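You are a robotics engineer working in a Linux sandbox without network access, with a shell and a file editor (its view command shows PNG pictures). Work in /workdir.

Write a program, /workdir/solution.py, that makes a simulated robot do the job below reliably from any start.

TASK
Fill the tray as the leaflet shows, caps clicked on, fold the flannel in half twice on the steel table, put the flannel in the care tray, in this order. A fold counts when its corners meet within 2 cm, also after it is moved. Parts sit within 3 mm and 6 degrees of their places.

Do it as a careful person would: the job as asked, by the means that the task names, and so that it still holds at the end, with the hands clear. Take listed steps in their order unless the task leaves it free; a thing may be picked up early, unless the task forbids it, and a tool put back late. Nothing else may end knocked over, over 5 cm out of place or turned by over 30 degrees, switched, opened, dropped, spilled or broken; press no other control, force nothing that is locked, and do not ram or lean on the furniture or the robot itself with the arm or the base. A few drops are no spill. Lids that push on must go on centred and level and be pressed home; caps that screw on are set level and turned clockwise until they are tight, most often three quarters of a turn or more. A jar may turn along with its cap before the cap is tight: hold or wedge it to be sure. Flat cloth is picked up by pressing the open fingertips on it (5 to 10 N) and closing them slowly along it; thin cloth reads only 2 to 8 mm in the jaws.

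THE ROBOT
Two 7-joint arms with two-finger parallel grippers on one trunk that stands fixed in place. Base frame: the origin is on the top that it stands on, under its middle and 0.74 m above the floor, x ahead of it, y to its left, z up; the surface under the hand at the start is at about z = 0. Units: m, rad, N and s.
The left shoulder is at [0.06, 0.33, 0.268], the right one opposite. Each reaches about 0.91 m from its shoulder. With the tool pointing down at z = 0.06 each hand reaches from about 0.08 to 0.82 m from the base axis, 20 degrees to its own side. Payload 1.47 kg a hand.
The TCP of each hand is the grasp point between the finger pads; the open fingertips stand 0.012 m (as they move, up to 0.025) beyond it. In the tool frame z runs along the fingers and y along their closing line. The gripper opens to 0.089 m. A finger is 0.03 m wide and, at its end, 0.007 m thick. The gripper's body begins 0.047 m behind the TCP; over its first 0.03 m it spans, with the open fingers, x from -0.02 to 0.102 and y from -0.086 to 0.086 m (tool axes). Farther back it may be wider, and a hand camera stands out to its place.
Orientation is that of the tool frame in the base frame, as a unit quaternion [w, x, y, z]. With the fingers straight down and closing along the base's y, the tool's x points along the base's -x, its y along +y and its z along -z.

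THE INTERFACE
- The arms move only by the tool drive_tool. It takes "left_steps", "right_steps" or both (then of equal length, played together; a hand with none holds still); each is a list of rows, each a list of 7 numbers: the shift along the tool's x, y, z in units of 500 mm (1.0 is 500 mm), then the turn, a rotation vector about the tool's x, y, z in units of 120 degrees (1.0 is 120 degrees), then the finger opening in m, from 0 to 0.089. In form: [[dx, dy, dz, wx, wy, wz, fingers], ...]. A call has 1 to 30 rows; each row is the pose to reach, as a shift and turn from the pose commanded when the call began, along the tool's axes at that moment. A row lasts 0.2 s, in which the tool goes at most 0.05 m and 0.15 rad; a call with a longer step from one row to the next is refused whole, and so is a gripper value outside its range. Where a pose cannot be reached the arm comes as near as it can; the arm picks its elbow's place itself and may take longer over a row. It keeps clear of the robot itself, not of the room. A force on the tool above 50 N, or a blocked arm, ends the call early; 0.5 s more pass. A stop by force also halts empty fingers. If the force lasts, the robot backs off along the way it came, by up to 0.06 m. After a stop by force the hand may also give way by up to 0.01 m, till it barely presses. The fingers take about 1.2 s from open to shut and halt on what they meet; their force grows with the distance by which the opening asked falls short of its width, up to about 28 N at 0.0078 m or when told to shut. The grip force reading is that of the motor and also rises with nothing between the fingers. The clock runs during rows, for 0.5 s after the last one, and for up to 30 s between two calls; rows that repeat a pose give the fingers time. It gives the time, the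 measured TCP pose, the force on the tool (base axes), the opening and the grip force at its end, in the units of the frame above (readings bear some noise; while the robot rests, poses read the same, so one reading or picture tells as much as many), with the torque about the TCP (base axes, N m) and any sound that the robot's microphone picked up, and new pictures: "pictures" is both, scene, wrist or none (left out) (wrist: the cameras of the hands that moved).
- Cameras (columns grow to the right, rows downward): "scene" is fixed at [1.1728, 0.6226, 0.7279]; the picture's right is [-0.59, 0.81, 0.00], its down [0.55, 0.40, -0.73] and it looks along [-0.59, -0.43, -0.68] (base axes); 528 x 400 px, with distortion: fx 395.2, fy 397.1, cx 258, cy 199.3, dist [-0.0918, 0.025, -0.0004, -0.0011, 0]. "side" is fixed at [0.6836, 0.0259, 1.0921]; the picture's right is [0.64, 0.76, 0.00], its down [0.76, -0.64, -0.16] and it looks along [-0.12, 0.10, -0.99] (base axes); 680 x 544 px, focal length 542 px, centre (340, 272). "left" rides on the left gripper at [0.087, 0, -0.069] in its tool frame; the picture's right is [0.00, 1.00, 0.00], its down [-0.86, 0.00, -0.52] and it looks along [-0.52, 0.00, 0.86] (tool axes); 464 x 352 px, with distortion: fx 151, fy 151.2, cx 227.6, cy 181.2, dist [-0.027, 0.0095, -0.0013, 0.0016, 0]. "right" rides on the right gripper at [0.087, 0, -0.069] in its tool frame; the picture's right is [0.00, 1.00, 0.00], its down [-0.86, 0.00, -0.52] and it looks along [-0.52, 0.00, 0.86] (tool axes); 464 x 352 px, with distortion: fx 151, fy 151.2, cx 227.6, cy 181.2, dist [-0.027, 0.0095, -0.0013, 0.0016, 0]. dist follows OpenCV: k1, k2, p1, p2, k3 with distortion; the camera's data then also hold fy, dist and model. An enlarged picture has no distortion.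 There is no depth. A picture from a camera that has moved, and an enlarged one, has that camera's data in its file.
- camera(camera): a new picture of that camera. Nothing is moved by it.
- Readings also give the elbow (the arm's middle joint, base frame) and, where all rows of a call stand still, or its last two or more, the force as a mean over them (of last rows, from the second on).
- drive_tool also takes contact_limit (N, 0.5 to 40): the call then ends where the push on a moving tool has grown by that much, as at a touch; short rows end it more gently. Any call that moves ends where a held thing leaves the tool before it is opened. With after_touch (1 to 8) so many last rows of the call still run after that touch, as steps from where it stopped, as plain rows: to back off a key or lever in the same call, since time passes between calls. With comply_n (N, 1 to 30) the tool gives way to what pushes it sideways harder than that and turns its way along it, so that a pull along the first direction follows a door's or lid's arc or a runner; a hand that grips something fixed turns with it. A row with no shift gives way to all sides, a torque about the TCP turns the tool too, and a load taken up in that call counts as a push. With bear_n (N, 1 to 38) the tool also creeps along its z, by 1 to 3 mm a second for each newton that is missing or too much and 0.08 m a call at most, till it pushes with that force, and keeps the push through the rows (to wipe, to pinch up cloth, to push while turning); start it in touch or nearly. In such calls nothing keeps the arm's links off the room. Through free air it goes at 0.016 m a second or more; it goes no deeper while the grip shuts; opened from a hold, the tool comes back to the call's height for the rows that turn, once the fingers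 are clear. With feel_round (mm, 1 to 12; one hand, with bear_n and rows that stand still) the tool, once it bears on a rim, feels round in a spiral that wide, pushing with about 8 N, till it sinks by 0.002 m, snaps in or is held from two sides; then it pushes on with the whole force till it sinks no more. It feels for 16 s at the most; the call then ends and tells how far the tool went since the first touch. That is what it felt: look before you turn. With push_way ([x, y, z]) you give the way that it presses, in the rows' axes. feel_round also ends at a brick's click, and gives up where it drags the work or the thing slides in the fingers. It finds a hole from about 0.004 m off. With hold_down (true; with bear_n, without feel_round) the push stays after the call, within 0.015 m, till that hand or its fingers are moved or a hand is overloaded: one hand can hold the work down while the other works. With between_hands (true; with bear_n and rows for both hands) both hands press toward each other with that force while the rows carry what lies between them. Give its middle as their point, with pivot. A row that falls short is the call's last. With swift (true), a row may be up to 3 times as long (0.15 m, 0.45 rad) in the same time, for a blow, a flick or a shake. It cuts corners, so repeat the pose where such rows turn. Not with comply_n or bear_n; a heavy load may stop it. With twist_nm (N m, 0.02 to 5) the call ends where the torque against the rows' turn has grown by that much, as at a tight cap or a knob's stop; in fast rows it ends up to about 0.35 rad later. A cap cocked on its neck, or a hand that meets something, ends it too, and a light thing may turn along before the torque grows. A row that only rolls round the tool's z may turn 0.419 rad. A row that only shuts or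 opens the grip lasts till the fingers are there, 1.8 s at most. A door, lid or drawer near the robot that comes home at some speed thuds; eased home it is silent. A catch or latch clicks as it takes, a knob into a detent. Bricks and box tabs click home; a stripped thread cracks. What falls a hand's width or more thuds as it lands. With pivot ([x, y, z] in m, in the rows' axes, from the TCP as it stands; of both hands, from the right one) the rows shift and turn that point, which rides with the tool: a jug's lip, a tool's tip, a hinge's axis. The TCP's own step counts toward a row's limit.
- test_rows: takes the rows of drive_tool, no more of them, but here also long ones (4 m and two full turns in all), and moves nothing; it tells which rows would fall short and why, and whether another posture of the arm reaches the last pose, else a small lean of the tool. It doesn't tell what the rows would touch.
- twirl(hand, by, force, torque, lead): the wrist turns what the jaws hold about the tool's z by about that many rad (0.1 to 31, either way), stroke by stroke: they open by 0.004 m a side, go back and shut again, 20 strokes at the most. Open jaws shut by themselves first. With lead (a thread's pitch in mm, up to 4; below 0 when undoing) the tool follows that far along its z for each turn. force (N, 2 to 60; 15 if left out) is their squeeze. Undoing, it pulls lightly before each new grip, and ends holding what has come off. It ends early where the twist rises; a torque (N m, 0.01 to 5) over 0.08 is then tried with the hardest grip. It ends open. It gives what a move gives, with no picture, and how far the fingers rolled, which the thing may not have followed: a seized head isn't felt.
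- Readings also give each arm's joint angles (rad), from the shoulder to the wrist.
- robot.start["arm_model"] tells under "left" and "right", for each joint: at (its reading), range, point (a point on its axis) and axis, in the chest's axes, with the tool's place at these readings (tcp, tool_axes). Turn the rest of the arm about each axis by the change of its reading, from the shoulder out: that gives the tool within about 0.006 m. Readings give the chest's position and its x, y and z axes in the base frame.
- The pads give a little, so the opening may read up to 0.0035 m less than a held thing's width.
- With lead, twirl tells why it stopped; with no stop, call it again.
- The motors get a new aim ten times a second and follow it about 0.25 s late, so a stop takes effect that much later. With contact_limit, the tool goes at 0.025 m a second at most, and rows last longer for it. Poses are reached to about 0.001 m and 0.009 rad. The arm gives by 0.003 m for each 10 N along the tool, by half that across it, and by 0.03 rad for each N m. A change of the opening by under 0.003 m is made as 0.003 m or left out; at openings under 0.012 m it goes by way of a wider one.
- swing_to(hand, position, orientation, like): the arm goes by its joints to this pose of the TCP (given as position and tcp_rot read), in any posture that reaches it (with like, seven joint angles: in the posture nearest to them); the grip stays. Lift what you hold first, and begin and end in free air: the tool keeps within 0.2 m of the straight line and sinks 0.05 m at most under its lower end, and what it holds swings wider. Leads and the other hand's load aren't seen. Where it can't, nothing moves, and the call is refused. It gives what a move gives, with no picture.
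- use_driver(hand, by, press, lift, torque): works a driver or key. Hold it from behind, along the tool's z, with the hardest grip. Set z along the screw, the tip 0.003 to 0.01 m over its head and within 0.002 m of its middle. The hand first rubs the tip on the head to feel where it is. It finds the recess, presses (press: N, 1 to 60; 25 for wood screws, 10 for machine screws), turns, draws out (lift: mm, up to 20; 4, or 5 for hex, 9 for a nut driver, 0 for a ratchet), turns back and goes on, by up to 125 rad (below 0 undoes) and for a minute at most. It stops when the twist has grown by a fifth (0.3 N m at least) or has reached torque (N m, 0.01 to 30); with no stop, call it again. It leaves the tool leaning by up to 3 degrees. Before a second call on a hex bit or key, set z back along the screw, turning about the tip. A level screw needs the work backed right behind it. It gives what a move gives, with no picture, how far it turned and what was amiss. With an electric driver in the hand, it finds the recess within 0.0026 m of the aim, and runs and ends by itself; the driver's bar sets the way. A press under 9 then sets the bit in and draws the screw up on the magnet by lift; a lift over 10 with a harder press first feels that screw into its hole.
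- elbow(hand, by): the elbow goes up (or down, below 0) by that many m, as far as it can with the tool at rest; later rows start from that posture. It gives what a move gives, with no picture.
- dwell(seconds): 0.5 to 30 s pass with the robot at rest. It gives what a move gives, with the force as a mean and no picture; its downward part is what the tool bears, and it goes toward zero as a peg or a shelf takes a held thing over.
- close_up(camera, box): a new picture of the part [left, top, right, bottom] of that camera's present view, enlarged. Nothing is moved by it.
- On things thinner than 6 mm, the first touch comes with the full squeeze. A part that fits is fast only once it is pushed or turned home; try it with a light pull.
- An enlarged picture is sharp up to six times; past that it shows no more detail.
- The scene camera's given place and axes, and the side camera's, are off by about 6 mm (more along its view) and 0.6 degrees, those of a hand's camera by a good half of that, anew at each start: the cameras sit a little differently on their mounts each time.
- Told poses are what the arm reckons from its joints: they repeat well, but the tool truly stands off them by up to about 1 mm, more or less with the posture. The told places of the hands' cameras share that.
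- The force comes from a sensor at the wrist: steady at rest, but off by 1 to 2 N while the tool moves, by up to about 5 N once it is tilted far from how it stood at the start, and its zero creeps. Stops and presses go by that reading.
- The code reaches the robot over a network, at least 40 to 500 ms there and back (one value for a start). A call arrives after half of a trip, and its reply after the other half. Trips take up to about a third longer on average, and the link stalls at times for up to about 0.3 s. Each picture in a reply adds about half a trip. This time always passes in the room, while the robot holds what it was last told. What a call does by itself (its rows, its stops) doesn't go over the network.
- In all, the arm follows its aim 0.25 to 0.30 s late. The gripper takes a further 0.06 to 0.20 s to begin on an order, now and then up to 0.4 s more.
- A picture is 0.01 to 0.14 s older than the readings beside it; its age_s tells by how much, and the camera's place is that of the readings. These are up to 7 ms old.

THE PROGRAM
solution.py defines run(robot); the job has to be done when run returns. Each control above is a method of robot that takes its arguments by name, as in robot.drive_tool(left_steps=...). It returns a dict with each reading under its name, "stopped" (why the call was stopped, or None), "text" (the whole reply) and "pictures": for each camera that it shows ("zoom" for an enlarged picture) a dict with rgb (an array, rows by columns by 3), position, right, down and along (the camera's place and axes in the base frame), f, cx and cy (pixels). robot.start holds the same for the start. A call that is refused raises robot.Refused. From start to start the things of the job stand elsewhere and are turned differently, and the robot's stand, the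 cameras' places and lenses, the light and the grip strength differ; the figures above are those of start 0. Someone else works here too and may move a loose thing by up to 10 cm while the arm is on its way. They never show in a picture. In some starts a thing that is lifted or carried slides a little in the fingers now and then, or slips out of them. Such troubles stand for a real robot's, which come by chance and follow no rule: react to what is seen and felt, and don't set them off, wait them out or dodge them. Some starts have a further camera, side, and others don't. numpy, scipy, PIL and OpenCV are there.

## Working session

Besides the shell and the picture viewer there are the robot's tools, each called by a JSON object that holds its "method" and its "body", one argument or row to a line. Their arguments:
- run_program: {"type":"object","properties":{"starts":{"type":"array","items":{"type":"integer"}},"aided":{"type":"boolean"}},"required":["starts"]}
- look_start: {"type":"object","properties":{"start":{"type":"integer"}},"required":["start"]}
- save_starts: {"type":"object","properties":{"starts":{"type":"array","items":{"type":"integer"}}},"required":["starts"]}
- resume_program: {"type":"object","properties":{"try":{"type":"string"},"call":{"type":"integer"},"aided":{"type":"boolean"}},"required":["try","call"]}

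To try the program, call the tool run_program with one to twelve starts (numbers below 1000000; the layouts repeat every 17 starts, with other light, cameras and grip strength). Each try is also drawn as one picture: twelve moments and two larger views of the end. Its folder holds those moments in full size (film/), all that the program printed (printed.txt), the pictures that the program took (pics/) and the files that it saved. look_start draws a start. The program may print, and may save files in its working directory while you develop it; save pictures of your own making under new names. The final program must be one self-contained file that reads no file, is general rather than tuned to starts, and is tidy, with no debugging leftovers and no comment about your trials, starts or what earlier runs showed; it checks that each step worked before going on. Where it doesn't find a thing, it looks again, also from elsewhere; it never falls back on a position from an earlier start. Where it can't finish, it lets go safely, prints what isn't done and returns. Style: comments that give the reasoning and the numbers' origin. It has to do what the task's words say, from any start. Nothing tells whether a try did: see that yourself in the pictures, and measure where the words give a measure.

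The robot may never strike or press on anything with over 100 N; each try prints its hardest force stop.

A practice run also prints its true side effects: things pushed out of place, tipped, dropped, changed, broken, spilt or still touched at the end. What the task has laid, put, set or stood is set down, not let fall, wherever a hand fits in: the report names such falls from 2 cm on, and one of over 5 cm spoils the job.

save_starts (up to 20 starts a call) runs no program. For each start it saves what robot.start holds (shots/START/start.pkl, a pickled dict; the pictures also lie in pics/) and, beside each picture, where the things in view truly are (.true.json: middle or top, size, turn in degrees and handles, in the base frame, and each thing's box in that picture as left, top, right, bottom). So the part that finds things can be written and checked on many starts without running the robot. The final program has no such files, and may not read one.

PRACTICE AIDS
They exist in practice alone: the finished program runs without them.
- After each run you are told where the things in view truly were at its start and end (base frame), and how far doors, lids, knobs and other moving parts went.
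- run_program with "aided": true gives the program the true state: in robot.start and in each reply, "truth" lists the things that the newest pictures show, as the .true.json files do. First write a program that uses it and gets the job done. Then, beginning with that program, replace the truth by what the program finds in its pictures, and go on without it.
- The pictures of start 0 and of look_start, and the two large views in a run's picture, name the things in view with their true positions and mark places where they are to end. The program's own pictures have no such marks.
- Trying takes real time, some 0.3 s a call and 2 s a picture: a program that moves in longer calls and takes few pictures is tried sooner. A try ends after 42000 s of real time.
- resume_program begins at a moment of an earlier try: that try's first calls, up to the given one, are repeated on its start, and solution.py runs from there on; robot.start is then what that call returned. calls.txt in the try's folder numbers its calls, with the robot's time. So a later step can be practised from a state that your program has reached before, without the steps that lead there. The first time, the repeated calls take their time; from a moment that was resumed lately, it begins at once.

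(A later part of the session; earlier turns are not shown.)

View /workdir/w/m1.png

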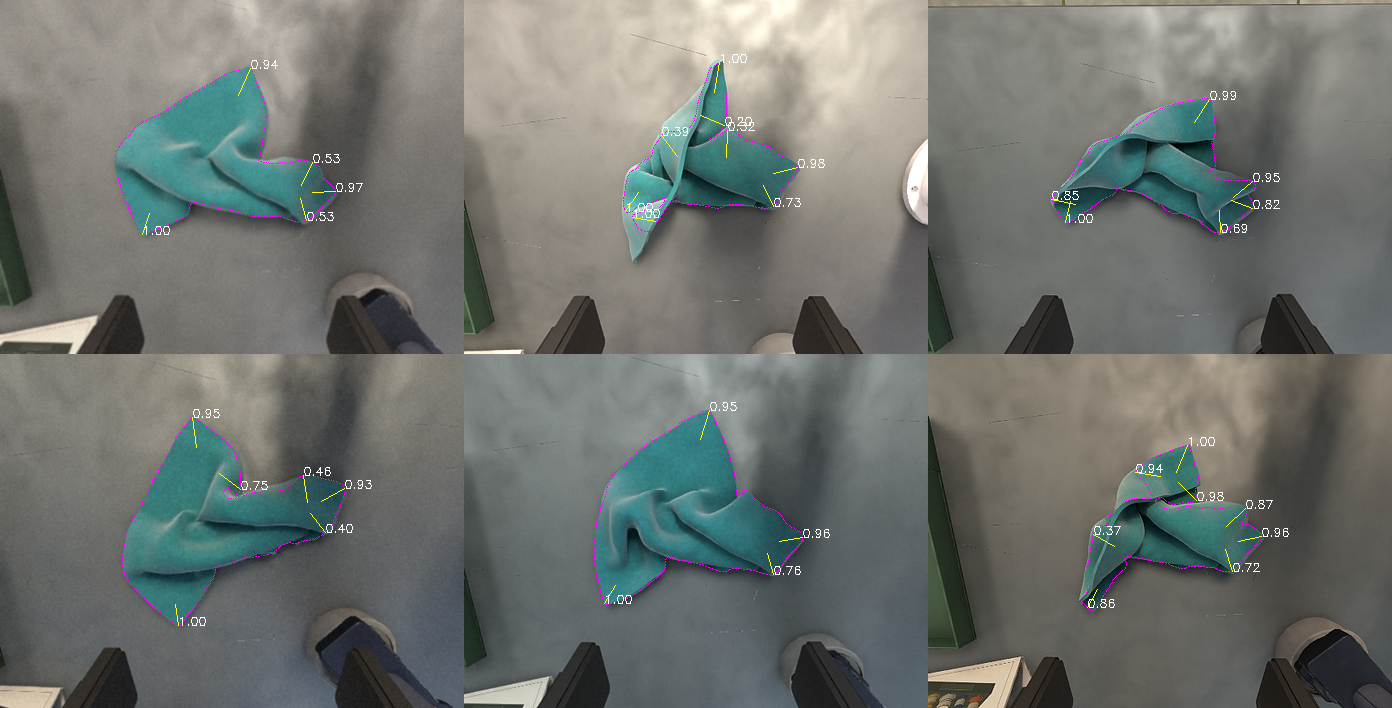

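```bash
cd /workdir && ls w w/src runs && wc -l w/src/*.py
```

```text
runs:
002_start0
003_start0
004_start7
005_start18
005_start19
005_start22
005_start28
005_start32
005_start34
006_start1
006_start11
006_start12
006_start15
006_start2
006_start3
006_start6
006_start9
007_start1
007_start10
007_start12
007_start15
007_start2
007_start3
007_start6
007_start9
008_start1
008_start10
008_start11
008_start12
008_start15
008_start16
008_start2
008_start3
008_start4
008_start6
008_start7
008_start9
009_start102
009_start103
009_start104
009_start105
009_start106
009_start107
009_start109
009_start111
009_start113
009_start114
009_start115
009_start117
010_start102
010_start103
010_start104
010_start105
010_start106
010_start107
010_start109
010_start111
010_start113
010_start114
010_start115
010_start117

w:
arm.py
b6.sh
build.py
cam.py
cl0.py
cl1.py
col.py
dat.py
e1.py
e2.py
e3.py
e4.py
e5.py
e6.py
fake.py
fk.sh
h1.py
h2.py
h3.py
keys.py
lg.sh
lib0.py
m1.png
m2.png
mont.py
post.py
post2.py
ring.py
src
sub.py
t1.py
t2.py
t3.py
t4.py
t5.py
t6.py
t7.py
t8.py

w/src:
a_head.py
b_arms.py
c_view.py
d_things.py
d_tscene.py
e_pilot.py
e_scout.py
f_tray.py
g_shape.py
z_run.py
  129 w/src/a_head.py
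  132 w/src/b_arms.py
  198 w/src/c_view.py
  197 w/src/d_things.py
  131 w/src/d_tscene.py
   87 w/src/e_pilot.py
  160 w/src/e_scout.py
  367 w/src/f_tray.py
   69 w/src/g_shape.py
   18 w/src/z_run.py
 1488 total
```

```bash
cd /workdir && cat w/src/a_head.py w/src/b_arms.py
```

```text
"""Fill the care tray, cap the bottles, fold the flannel twice and lay it in the tray.

The leaflet shows each bottle in the socket that is ringed in its colour, and then
each cap on the bottle of its colour.  The left hand does that work and its camera
does the looking; the right hand joins in for the flannel.

A pose is [x, y, z, yaw, pitch, roll, opening].  Yaw is the heading of the hand's
camera side, and a positive pitch leans the fingers toward that side.  In a pose
that is asked for, KEEP leaves a value as it is.  Units are m, rad and N.
"""
from dataclasses import dataclass, field, replace
from functools import cached_property

import cv2
import numpy as np
from scipy.ndimage import gaussian_filter, label, maximum_filter
from scipy.optimize import least_squares
from scipy.spatial import cKDTree
from scipy.spatial.distance import cdist
from scipy.spatial.transform import Rotation

rad = np.radians
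KEEP = np.nan
UP = np.array([0.0, 0.0, 1.0])
FLAT = np.eye(3)[:2]
SQUARE = np.array([[-1.0, -1], [1, -1], [1, 1], [-1, 1]])

# The robot, from its description.
HANDS = ("left", "right")
SHOULDER = {"left": np.array([0.06, 0.33, 0.268]), "right": np.array([0.06, -0.33, 0.268])}
CAMERA_AT = np.array([0.087, 0.0, -0.069])
CAMERA_AXES = np.array([[0, 1, 0], [-0.8557, 0, -0.5174], [-0.5174, 0, 0.8557]])
WIDE = 0.089

# The tray, measured in its own frame: x runs along the row of sockets.
TRAY_HALF = np.array([0.125, 0.1375])
DECK_Z = 0.035  # with the rings on it
FLOOR_Z = 0.004
SEAT_Z = 0.012  # the bottom of a socket
ROW_Y = -0.109
BAY_Y = 0.0275
BAY_HALF = np.array([0.12, 0.105])
SOCKET_X = {"orange": -0.0940, "blue": -0.0483, "white": -0.0005, "yellow": 0.0513, "red": 0.0970}
RING_EDGES = (0.0008, 0.0041)  # a ring's inner and outer edge, beyond its bottle's radius

# The parts, measured in close pictures: a bottle's radius, height, neck radius and
# shoulder height, and its cap's radius and height.
SIZES = {
    "orange": (0.015, 0.084, 0.009, 0.066, 0.015, 0.026),
    "blue": (0.013, 0.072, 0.007, 0.056, 0.013, 0.024),
    "white": (0.019, 0.052, 0.016, 0.044, 0.020, 0.016),
    "yellow": (0.017, 0.066, 0.013, 0.056, 0.017, 0.018),
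    "red": (0.011, 0.076, 0.008, 0.064, 0.012, 0.020),
}

# Hue (middle, half width, in degrees) and least saturation of each colour.
HUES = {
    "red": (2, 12, 0.35),
    "orange": (24, 10, 0.40),
    "yellow": (50, 15, 0.40),
    "green": (115, 40, 0.14),
    "blue": (222, 16, 0.38),
}


class Trouble(Exception):
    """A step did not work."""


def unit(vector):
    return vector / np.maximum(np.linalg.norm(vector, axis=-1, keepdims=True), 1e-12)


def way(angle):
    return np.stack([np.cos(angle), np.sin(angle)], -1)


def heading(vector):
    return np.arctan2(vector[1], vector[0])


def across(vector):
    """The vector turned a quarter to the left."""
    return np.stack([-vector[..., 1], vector[..., 0]], -1)


def nearest_turn(angle, near, period=2 * np.pi):
    """The angle, plus the multiple of period that brings it closest to near."""
    return near + (angle - near + period / 2) % period - period / 2


def at_height(points, z):
    points = np.asarray(points, float)[..., :2]
    return np.concatenate([points, np.broadcast_to(z, points.shape[:-1])[..., None]], -1)


def grid(*axes):
    return np.stack(np.meshgrid(*axes, indexing="ij"), -1).reshape(-1, len(axes))


def span(reach, step):
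    count = int(round(reach / step))
    return np.arange(-count, count + 1) * step


def largest_patch(mask, size):
    """The largest patch of a mask, without what is thinner than this many cells."""
    patches, _ = label(cv2.morphologyEx(mask.astype(np.uint8), cv2.MORPH_OPEN, np.ones((size, size), np.uint8)))
    return patches == 1 + np.bincount(patches.ravel(), minlength=2)[1:].argmax()


def best(options):
    """Of (score, thing) pairs, the pair with the highest score."""
    return max(options, key=lambda option: option[0])


def tool_axes(yaw, pitch=0.0, roll=0.0):
    down = Rotation.from_euler("z", yaw).as_matrix() * [1, -1, -1]
    return down @ Rotation.from_euler("YX", [pitch, roll]).as_matrix()


def azimuth(hand, point):
    return heading(np.asarray(point)[:2] - SHOULDER[hand][:2])


def tip_length(opening):
    """How far the fingertips stand beyond the TCP; they swing forward as they shut."""
    return np.interp(opening, [0, 0.03, 0.05, 0.07, WIDE], [0.025, 0.0248, 0.0227, 0.0185, 0.012])


# ---------------------------------------------------------------- moving


class Arms:
    """The robot's controls, with poses in the base frame and the newest readings."""

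    def __init__(self, robot):
        self.robot = robot
        self.now = dict(robot.start)
        self.heard = []
        self.opening = {hand: min(WIDE, robot.start[hand + "_width"]) for hand in HANDS}

    def call(self, control, **arguments):
        reply = getattr(self.robot, control)(**arguments)
        self.now.update(reply)
        self.heard += reply.get("heard", "").replace(",", " ").split()
        return reply

    def position(self, hand):
        return np.array(self.now[hand + "_position"], float)

    def axes(self, hand):
        return Rotation.from_quat(np.roll(self.now[hand + "_tcp_rot"], -1)).as_matrix()

    def joints(self, hand):
        return np.array(self.now[hand + "_joint angles"], float)

    def width(self, hand):
        return self.now[hand + "_width"]

    def pose(self, hand):
        """The present pose, with the yaw unwound as the last joint has it."""
        axes, position = self.axes(hand), self.position(hand)
        wound = azimuth(hand, position) + self.joints(hand)[6] * (1 if hand == "left" else -1)
        yaw = nearest_turn(np.arctan2(axes[0, 1], -axes[1, 1]), wound)
        pitch, roll, _ = Rotation.from_matrix(tool_axes(yaw).T @ axes).as_euler("YXZ")
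        return np.array([*position, yaw, pitch, roll, self.opening[hand]])

    def rows(self, paths, step):
        """Each hand's list of poses, cut into rows along straight lines and in step."""
        rows = {hand: [self.pose(hand)] for hand in paths}
        for goals in zip(*paths.values()):
            legs = [np.nan_to_num(np.array(goal, float) - rows[hand][-1]) for hand, goal in zip(paths, goals)]
            need = max(max(np.linalg.norm(leg[:3]) / step, np.abs(leg[3:6]).sum() / 0.14) for leg in legs)
            count = max(1, int(np.ceil(need)))
            for hand, leg in zip(paths, legs):
                rows[hand] += list(rows[hand][-1] + np.outer(np.arange(1, count + 1) / count, leg))
        return {hand: np.array(poses[1:]) for hand, poses in rows.items()}

    def move(self, paths, step=0.045, **options):
        """Take each hand through its poses.  Only a contact_limit may end that early."""
        rows = self.rows(paths, step)
        while True:
            # A call has 30 rows at most, and its turn must stay under half a circle.
            count = min(30, *(np.sum(np.cumprod(np.abs(poses[:, 3] - self.pose(hand)[3]) < 2.7))
                              for hand, poses in rows.items()))
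            steps = {hand + "_steps": self.steps(hand, poses[:count]) for hand, poses in rows.items()}
            reply = self.call("drive_tool", **steps, **options)
            for hand, poses in rows.items():
                self.opening[hand] = poses[count - 1, 6]
                rows[hand] = poses[count:]
            if reply["stopped"] and "contact_limit" not in options:
                raise Trouble(reply["stopped"])
            if reply["stopped"] or not len(rows[hand]):
                return reply

    def steps(self, hand, poses):
        """Poses as the rows of drive_tool: shifts in 0.5 m and turns in 120 degrees."""
        position, axes = self.position(hand), self.axes(hand)
        return [np.r_[(pose[:3] - position) @ axes / 0.5,
                      Rotation.from_matrix(axes.T @ tool_axes(*pose[3:6])).as_rotvec() / rad(120),
                      np.clip(pose[6], 0, WIDE)].tolist() for pose in poses]

    def to(self, hand, xy=(KEEP, KEEP), z=KEEP, yaw=KEEP, pitch=KEEP, roll=KEEP, opening=KEEP, **options):
        return self.move({hand: [[*xy[:2], z, yaw, pitch, roll, opening]]}, **options)

    def fingers(self, hands, opening):
        for hand in hands:
            self.opening[hand] = opening
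        return self.call("drive_tool", **{hand + "_steps": [[0, 0, 0, 0, 0, 0, opening]] for hand in hands})

    def links(self, hand, joints):
        """The TCP, the tool's axes and each joint's point and axis, by the robot's arm model."""
        model = self.robot.start["arm_model"][hand]
        turn, shift = np.eye(3), np.array(self.robot.start["chest position"], float)
        points, axes = np.array(model["point"]), unit(np.array(model["axis"]))
        for i, angle in enumerate(joints - model["at"]):
            own = turn @ cv2.Rodrigues(axes[i] * angle)[0]
            shift = shift + (turn - own) @ points[i]
            turn = own
            points[i], axes[i] = turn @ points[i] + shift, turn @ axes[i]
        return turn @ model["tcp"] + shift, turn @ np.array(model["tool_axes"]).T, points, axes

    def solve(self, hand, joints, pose, free=slice(None), rounds=2):
        """The joint angles for a pose, by the least change of the free joints."""
        joints = np.array(joints)
        for _ in range(rounds):
            position, turned, points, axes = self.links(hand, joints)
            miss = np.r_[pose[:3] - position, cv2.Rodrigues(tool_axes(*pose[3:6]) @ turned.T)[0].ravel()]
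            rates = np.c_[np.cross(axes, position - points), axes][free].T
            change = rates.T @ np.linalg.solve(rates @ rates.T + 1e-4 * np.eye(6), miss)
            joints[free] += change / max(1.0, np.abs(change).max() / 0.4)
        return joints

    def foresee(self, hand, joints, path):
        """The joint angles along a path: the robot, too, changes its joints as little as it can."""
        course = [joints]
        for pose in self.rows({hand: path}, 0.045)[hand]:
            course.append(self.solve(hand, course[-1], pose))
        return course

    def twisted(self, hand, pose, twist):
        """Joint angles for a pose, elbow up, with the upper arm twisted by this much."""
        toward, side = azimuth(hand, pose), 1 if hand == "left" else -1
        joints = np.array([-side * toward, 0.3, 0, 1.8, 0, 1.0, side * (pose[3] - toward)])
        for share in (0, 0.5, 1):
            joints[2] = share * twist
            joints = self.solve(hand, joints, pose, [0, 1, 3, 4, 5, 6], 8)
        return joints

    def swing(self, hand, joints):
        """Change to this posture with the tool where it is; tells whether the robot did."""
        try:
            reply = self.call("swing_to", hand=hand, position=self.now[hand + "_position"],
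                              orientation=self.now[hand + "_tcp_rot"], like=joints.tolist())
        except self.robot.Refused:
            return False
        if reply["stopped"]:
            raise Trouble(reply["stopped"])
        return True
```

```bash
cd /workdir && cat w/src/c_view.py w/src/d_things.py
```

```text
# ---------------------------------------------------------------- pictures


class View:
    """A hand camera's picture with its geometry.

    tool is the TCP, the tool's axes and the opening when it was taken; mount is the
    shift and the turn (tool axes) by which the camera truly sits off its told place.
    """

    def __init__(self, picture, tool, mount):
        self.picture, self.tool = picture, tool
        self.rgb = np.asarray(picture["rgb"], np.float32)
        self.size = np.array(self.rgb.shape[1::-1])
        self.focal = np.array([picture["f"], picture.get("fy", picture["f"])])
        self.centre = np.array([picture["cx"], picture["cy"]])
        self.gradients = {}
        self.set_mount(mount)

    def set_mount(self, mount):
        axes = self.tool[1]
        turn = Rotation.from_rotvec(axes @ mount[3:]).as_matrix()
        self.eye = self.picture["position"] + axes @ mount[:3]
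        self.frame = turn @ np.array([self.picture[name] for name in ("right", "down", "along")]).T

    def project(self, points):
        seen = (points - self.eye) @ self.frame
        flat = seen[..., :2] / np.maximum(seen[..., 2:], 1e-3)
        if self.picture.get("dist") is not None:
            k1, k2, p1, p2, _ = self.picture["dist"]
            square = np.sum(flat ** 2, -1, keepdims=True)
            flat = flat * (1 + k1 * square + k2 * square ** 2 + 2 * (flat @ [p2, p1])[..., None]) + square * [p2, p1]
        return flat * self.focal + self.centre

    def pixel(self, point):
        """The size of one pixel at this point."""
        return max((point - self.eye) @ self.frame[:, 2], 0.03) / self.focal[0]

    def sample(self, image, points):
        """The image's values where these points show, and zero outside it."""
        where = self.project(points).astype(np.float32)
        rows = where.reshape(-1, where.shape[-2], 2)
        parts = [cv2.remap(image, rows[i:i + 30000], None, cv2.INTER_LINEAR) for i in range(0, len(rows), 30000)]
        return np.concatenate(parts).reshape(where.shape[:-1] + image.shape[2:])

    def shows(self, points):
        """Which points are in the picture and not behind the gripper."""
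        where = self.project(points)
        position, axes, opening = self.tool
        eye, rays = (self.eye - position) @ axes, (points - self.eye) @ axes
        # The gripper's body cuts off the view 65 degrees from the fingers' way.
        free = np.all((where > 2) & (where < self.size - 3), -1) & (rays[..., 2] > -0.47 * rays[..., 0])
        for side in (-0.016, 0.0, 0.016):
            share = (side - eye[0]) / np.minimum(rays[..., 0], -1e-6)
            out = np.abs(eye[1] + share * rays[..., 1]) - opening / 2
            back = tip_length(opening) + 0.002 - eye[2] - share * rays[..., 2]
            free &= (share > 1) | (back < 0) | (out < -0.0015) | (out > 0.012 + 0.7 * back)
        return free

    @cached_property
    def hsv(self):
        return cv2.split(cv2.cvtColor(cv2.GaussianBlur(self.rgb, (0, 0), 0.7) / 255, cv2.COLOR_RGB2HSV))

    @cached_property
    def colours(self):
        """For each colour, how well each pixel fits it, from 0 to 1."""
        hue, saturation, value = self.hsv
        lit = np.clip((value - 0.05) / 0.05, 0, 1)
        maps = {}
        for name, (middle, half, least) in HUES.items():
            off = np.abs((hue - middle + 180) % 360 - 180)
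            maps[name] = np.clip((half - off) / 4 + 0.5, 0, 1) * np.clip((saturation / least - 1) * 3 + 0.5, 0, 1) * lit
        # Warm light tints white, and the steel is a darker white.
        maps["white"] = np.clip((0.4 - saturation) / 0.1, 0, 1) * value
        # The flannel has far less red than green and blue, even in its sheen; the steel is about neutral.
        red, green, blue = cv2.split(np.log(cv2.GaussianBlur(self.rgb, (0, 0), 0.7) + 8))
        maps["teal"] = np.clip((np.minimum(green, blue) - red - 0.22) / 0.3 + 0.5, 0, 1) * (blue - green < 0.35)
        return maps

    def edges(self, blur):
        """The colour gradient's outer product (xx, xy, yy); roots even out light and shade."""
        if blur not in self.gradients:
            soft = cv2.GaussianBlur(np.sqrt(self.rgb / 255), (0, 0), blur)
            dx, dy = (cv2.Sobel(soft, cv2.CV_32F, *order, scale=blur / 3.2) for order in ((1, 0), (0, 1)))
            self.gradients[blur] = np.dstack([(a * b).sum(2) for a, b in ((dx, dx), (dx, dy), (dy, dy))])
        return self.gradients[blur]

    def match(self, outline, moves=0.0, leeway=0.0):
        """How well each point of an outline (points, tangents), so moved, lies on an edge: 0 to 1."""
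        points, tangents = outline
        x, y = unit(self.project(points + 1e-3 * tangents) - self.project(points)).astype(np.float32).T
        # The outlines themselves are true to about 0.5 mm.
        edges = self.edges(max(1, round(0.7 * max(leeway, 0.0005) / self.pixel(points.mean(0)))))
        xx, xy, yy = np.moveaxis(self.sample(edges, points + moves), -1, 0)
        along = np.maximum(x * x * xx + 2 * x * y * xy + y * y * yy, 0)
        over = np.sqrt(np.maximum(xx + yy - along, 0))
        # An edge of 0.15 counts half, so one bright edge cannot outweigh many faint ones.
        return np.maximum(over - np.sqrt(along), 0) / (over + 0.15)


def circle(centre, radius, axis=UP):
    """Points 2 mm apart on a circle, and its tangents there."""
    first = unit(np.cross(axis, [0.6, 0.8, 0] if abs(axis[2]) > 0.5 else UP))
    angles = np.linspace(0, 2 * np.pi, int(np.pi * radius / 0.001) + 1)[1:]
    spokes = way(angles) @ np.array([first, np.cross(axis, first)])
    return centre + radius * spokes, np.cross(axis, spokes)


def line(start, end, step=0.002):
    """Points along a line, and its direction at each."""
    points = np.linspace(start, end, int(np.linalg.norm(end - start) / step) + 2)[1:-1]
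    return points, unit(end - start) + 0 * points


def polygon(corners, step):
    return joined([line(a, b, step) for a, b in zip(corners, np.roll(corners, -1, 0))])


def joined(outlines):
    return tuple(np.concatenate(arrays) for arrays in zip(*outlines))


def hidden(points, eye, screens):
    """Which points have one of the screens (things that can tell what they hold) before them."""
    rays = points[:, None] + unit(eye - points)[:, None] * np.geomspace(0.001, 0.12, 30)[:, None]
    return np.any([np.zeros(len(points), bool), *(screen.holds(rays).any(1) for screen in screens)], 0)


def sight(view, outline, screens=()):
    """A view with the part of an outline that it shows."""
    seen = view.shows(outline[0])
    seen[seen] = ~hidden(outline[0][seen], view.eye, screens)
    return view, (outline[0][seen], outline[1][seen])


def fit(sights, reach, shifts=FLAT, turns=(), pivot=0.0, lever=1.0, finest=0.0):
    """Lay outlines on the edges in their views, from coarse to fine.

    They move together along the shifts and round the turns (axes through the pivot), by
    about reach; a turn counts as the way it makes at the lever.  Gives the shift, the
    turn as a rotation vector, and the match of every point.
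    """
    sights = [(view, outline) for view, outline in sights if len(outline[0])]
    if not sights:
        return np.zeros(3), np.zeros(3), np.zeros(1)
    fields = [np.array([shift + 0 * points for shift in shifts]
                       + [np.cross(axis, points - pivot) / lever for axis in turns]) for _, (points, _) in sights]
    pixel = min(view.pixel(points.mean(0)) for view, (points, _) in sights)
    best = np.zeros(len(shifts) + len(turns))
    step = max(reach / {2: 12, 3: 6}.get(len(best), 2), min(pixel, reach / 2), finest)
    while True:
        trials = best + grid(*[span(reach, step)] * len(best))
        matches = np.hstack([view.match(outline, np.tensordot(trials, field, 1), step)
                             for (view, outline), field in zip(sights, fields)])
        index = matches.sum(1).argmax()
        best = trials[index]
        if step <= max(0.3 * pixel, finest):
            turn = best[len(shifts):] @ np.reshape(turns, (-1, 3)) / lever
            return best[:len(shifts)] @ np.array(shifts), turn, matches[index]
        reach, step = step, step / 2


class Eyes:
    """The left hand's camera."""

    def __init__(self, arms):
        self.arms = arms
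        self.mount = np.zeros(6)

    def view(self, picture):
        arms = self.arms
        return View(picture, (arms.position("left"), arms.axes("left"), arms.width("left")), self.mount)

    def whole(self):
        return self.view(self.arms.call("camera", camera="left")["pictures"]["left"])

    def enlarged(self, box):
        box = np.round(box).astype(int).tolist()
        return self.view(self.arms.call("close_up", camera="left", box=box)["pictures"]["zoom"])

    def expected(self):
        """The geometry of a picture taken now, without taking one."""
        position, axes = self.arms.position("left"), self.arms.axes("left")
        right, down, along = CAMERA_AXES @ axes.T
        return self.view(dict(self.arms.robot.start["pictures"]["left"], position=position + axes @ CAMERA_AT,
                              right=right, down=down, along=along))

    def close(self, points, margin):
        """An enlarged picture that holds these points, with a margin round them."""
        view, points = self.expected(), np.atleast_2d(points)
        where = view.project(np.concatenate([points + margin * side for side in np.r_[view.frame.T, -view.frame.T]]))
        low, high = np.clip(where.min(0), 0, view.size), np.clip(where.max(0), 0, view.size)
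        # More than six times shows no more detail.
        half = np.clip(np.max((high - low) / view.size), 1 / 6, 1) * view.size / 2
        middle = np.clip((low + high) / 2, half, view.size - half)
        return self.enlarged(np.r_[middle - half, middle + half])


# ---------------------------------------------------------------- the things on the table


@dataclass(frozen=True, eq=False)
class Part:
    """A bottle or a cap.  base is the middle of the end that is meant to be down."""
    colour: str
    kind: str
    base: np.ndarray = field(default_factory=lambda: np.zeros(3))
    axis: np.ndarray = field(default_factory=lambda: UP)

    def __str__(self):
        return f"{self.colour} {self.kind}"

    @property
    def radius(self):
        return SIZES[self.colour][0 if self.kind == "bottle" else 4]

    @property
    def height(self):
        return SIZES[self.colour][1 if self.kind == "bottle" else 5]

    @property
    def top(self):
        return self.base + self.height * self.axis

    @property
    def middle(self):
        return self.base + self.height / 2 * self.axis

    @property
    def upright(self):
        return self.axis[2] > np.cos(rad(20))

    @cached_property
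    def rims(self):
        """Radius and height of each circle that shows as an edge, from the base up."""
        r, high, (neck, shoulder) = self.radius, self.height, SIZES[self.colour][2:4]
        if self.kind == "cap":
            return np.array([(neck + 0.0006, 0), (r, 0.0014), (r - 0.0002, high - 0.0002)])
        band = [] if self.colour == "white" else [(r, shoulder - 0.0266), (r, shoulder - 0.0066)]
        return np.array([(r, 0.001), *band, (r, shoulder - 0.0008), (neck, shoulder - 0.0003),
                         (neck, high - 0.0014), (neck - 0.0012, high - 0.0002)])

    def own(self, points):
        """How far the points lie out from its axis, and up along it."""
        along = (points - self.base) @ self.axis
        return np.linalg.norm(points - self.base - along[..., None] * self.axis, axis=-1), along

    def holds(self, points):
        out, along = self.own(points)
        return out < np.interp(along + 0.0002, self.rims[:, 1], self.rims[:, 0], 0, 0) - 0.0003

    def distance(self, points):
        out, along = self.own(points)
        return np.maximum(out - self.radius, np.abs(along - self.height / 2) - self.height / 2)

    def overlaps(self, other):
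        core = np.linspace(self.base, self.top, 7)[1:-1]
        return other.distance(core).min() < 0.004

    def sight(self, view, screens=()):
        """Its rims and side lines that show in a view, past itself and the screens."""
        lines = [circle(self.base + z * self.axis, r, self.axis) for r, z in self.rims]
        toward = np.cross(self.axis, np.cross(view.eye - self.base, self.axis))
        for (r, low), (upper, high) in zip(self.rims, self.rims[1:]):
            grazing = r / max(np.linalg.norm(toward), 1e-6)
            if abs(r - upper) < 0.0005 and grazing < 1:
                for side in (-1, 1):
                    spoke = grazing * unit(toward) + side * np.sqrt(1 - grazing ** 2) * np.cross(self.axis, unit(toward))
                    lines.append(line(*(self.base + r * spoke + z * self.axis for z in (low, high))))
        return sight(view, joined(lines), [self, *screens])

    def moved(self, shift, turn=np.zeros(3)):
        axis = Rotation.from_rotvec(turn).apply(self.axis)
        return replace(self, base=self.middle + shift - self.height / 2 * axis, axis=axis)

    def flipped(self):
        return replace(self, base=self.top, axis=-self.axis)

    def fitted(self, views, reach, screens=(), shifts=FLAT, turns=(), finest=0.0):
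        """The match of every outline point, and itself as laid on the edges in these views."""
        shift, turn, match = fit([self.sight(view, screens) for view in views], reach, shifts, turns,
                                 self.middle, max(self.height / 2, 0.02), finest)
        return match, self.moved(shift, turn)

    def slid(self, view, reach, screens, axes):
        """The mean match, and itself as it is seen to have slid and tipped between pads with these axes."""
        options = []
        for tilt in span(rad(24), rad(4)):
            _, guess = self.moved(0, tilt * axes[:, 1]).fitted([view], reach, screens, axes.T[::2])
            match, guess = guess.fitted([view], 0.001, screens, axes.T)
            # One view tells tilt and depth poorly, so a big change has to match clearly better.
            trust = 1 - 0.3 * abs(tilt) - np.linalg.norm(guess.middle - self.middle) / 0.1
            options.append((trust * match.mean(), match.mean(), guess))
        return best(options)[1:]

    def tint(self, views, screens=()):
        """How much of what should show in its colour does."""
        r, (neck, shoulder) = self.radius, SIZES[self.colour][2:4]
        bands = ([(r, 0.008), (r, 0.02), ((r + neck) / 2, shoulder)] if self.kind == "bottle"
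                 else [(r, self.height / 2), (0.6 * r, self.height)])
        skin = joined([circle(self.base + z * self.axis, radius, self.axis) for radius, z in bands])
        shown = [sight(view, skin, [self, *screens])[1][0] for view in views]
        values = [view.sample(view.colours[self.colour], points) for view, points in zip(views, shown) if len(points)]
        return np.concatenate(values).mean() if values else 0.0


@dataclass
class Frame:
    """A place on the table with a heading."""
    xy: np.ndarray
    yaw: float

    def to_base(self, points):
        points = np.array(points, float)
        points[..., :2] = self.xy + points[..., :1] * way(self.yaw) + points[..., 1:2] * across(way(self.yaw))
        return points

    def to_own(self, points):
        points = np.array(points, float)
        points[..., :2] = (points[..., :2] - self.xy) @ np.array([way(self.yaw), across(way(self.yaw))]).T
        return points

    def fitted(self, sights, reach, lever, finest=0.0):
        """The mean match, and itself as shifted and turned till the outlines lie on the edges."""
        shift, turn, match = fit(sights, reach, FLAT, [UP], at_height(self.xy, 0), lever, finest)
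        return match.mean(), replace(self, xy=self.xy + shift[:2], yaw=self.yaw + turn[2])


class Tray(Frame):
    def socket(self, colour, z=DECK_Z):
        return self.to_base([SOCKET_X[colour], ROW_Y, z])

    def ring(self, colour):
        return joined([circle(self.socket(colour), SIZES[colour][0] + edge) for edge in RING_EDGES])

    def outline(self):
        rims = [polygon(self.to_base(at_height(corners, DECK_Z)), 0.008)
                for corners in (SQUARE * TRAY_HALF, SQUARE * BAY_HALF + [0, BAY_Y])]
        return joined(rims + [tuple(array[::3] for array in self.ring(colour)) for colour in SOCKET_X])

    def distance(self, points):
        """The gap to its walls, or four times the gap to what is level, which may come closer."""
        own = self.to_own(points)
        outside = np.maximum(np.max(np.abs(own[..., :2]) - TRAY_HALF, -1), 4 * (own[..., 2] - DECK_Z))
        in_bay = np.minimum(np.min(BAY_HALF - np.abs(own[..., :2] - [0, BAY_Y]), -1), 4 * (own[..., 2] - FLOOR_Z))
        return np.maximum(outside, in_bay)

    def holds(self, points):
        return self.distance(points) < -0.0003


class Leaflet(Frame):
    """An A3 board that leans back on a prop; its frame is at the middle of its foot."""
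    HALF, LENGTH = 0.21, 0.297
    SLOPE = unit(np.array([0, 0.134, 0.265]))

    def face(self, x, up):
        return self.to_base(np.multiply.outer(x, [1, 0, 0]) + np.multiply.outer(up, self.SLOPE))

    def outline(self, step):
        return polygon(self.face(SQUARE[:, 0] * self.HALF, (SQUARE[:, 1] > 0) * self.LENGTH), step)

    def distance(self, points):
        own = self.to_own(points)
        nearest = self.face(np.clip(own[..., 0], -self.HALF, self.HALF), np.clip(own @ self.SLOPE, 0, self.LENGTH))
        return np.linalg.norm(points - nearest, axis=-1)


def hand_points(opening):
    """Points on the underside of the gripper and its camera, in the tool frame."""
    tip, inner = tip_length(opening), opening / 2
    # A finger is 0.007 thick at its end and thickens in two steps toward its knuckle.
    finger = np.concatenate([grid(span(0.016, 0.008), np.linspace(inner, inner + thick, 3), [z])
                             for z, thick in ((tip, 0.008), (tip - 0.012, 0.016), (tip - 0.04, 0.03))])
    return np.concatenate([finger, finger * [1, -1, 1],
                           grid(span(0.02, 0.02), span(0.086, 0.0143), [-0.047]),
                           grid(np.linspace(0.06, 0.105, 4), span(0.025, 0.0125), [-0.047]),
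                           grid(np.linspace(-0.045, 0.06, 6), span(0.075, 0.025), [-0.077, -0.15]),
                           grid(span(0.045, 0.045), span(0.045, 0.045), [-0.11, -0.19, -0.23, -0.27])])


def reachable(hand, position, axes):
    """Whether the arm has this pose with both its elbow and its wrist well bent."""
    # The wrist bends 0.247 behind the TCP and 0.076 aside; the links to it are 0.298 and 0.351 long.
    wrist = position - 0.247 * axes[:, 2] - SHOULDER[hand]
    wrist -= 0.076 * unit(wrist - (wrist @ axes[:, 2]) * axes[:, 2])
    length = np.linalg.norm(wrist)
    if not 0.15 < length < 0.625:
        return False
    # The forearm's axis lies 0.22 rad steeper than its link.
    slope = np.arcsin(wrist[2] / length) - np.arccos((length ** 2 + 0.351 ** 2 - 0.298 ** 2) / (0.702 * length)) - 0.22
    forearm = np.append(np.cos(slope) * unit(wrist[:2]), np.sin(slope))
    return forearm @ axes[:, 2] < np.cos(0.4)
```

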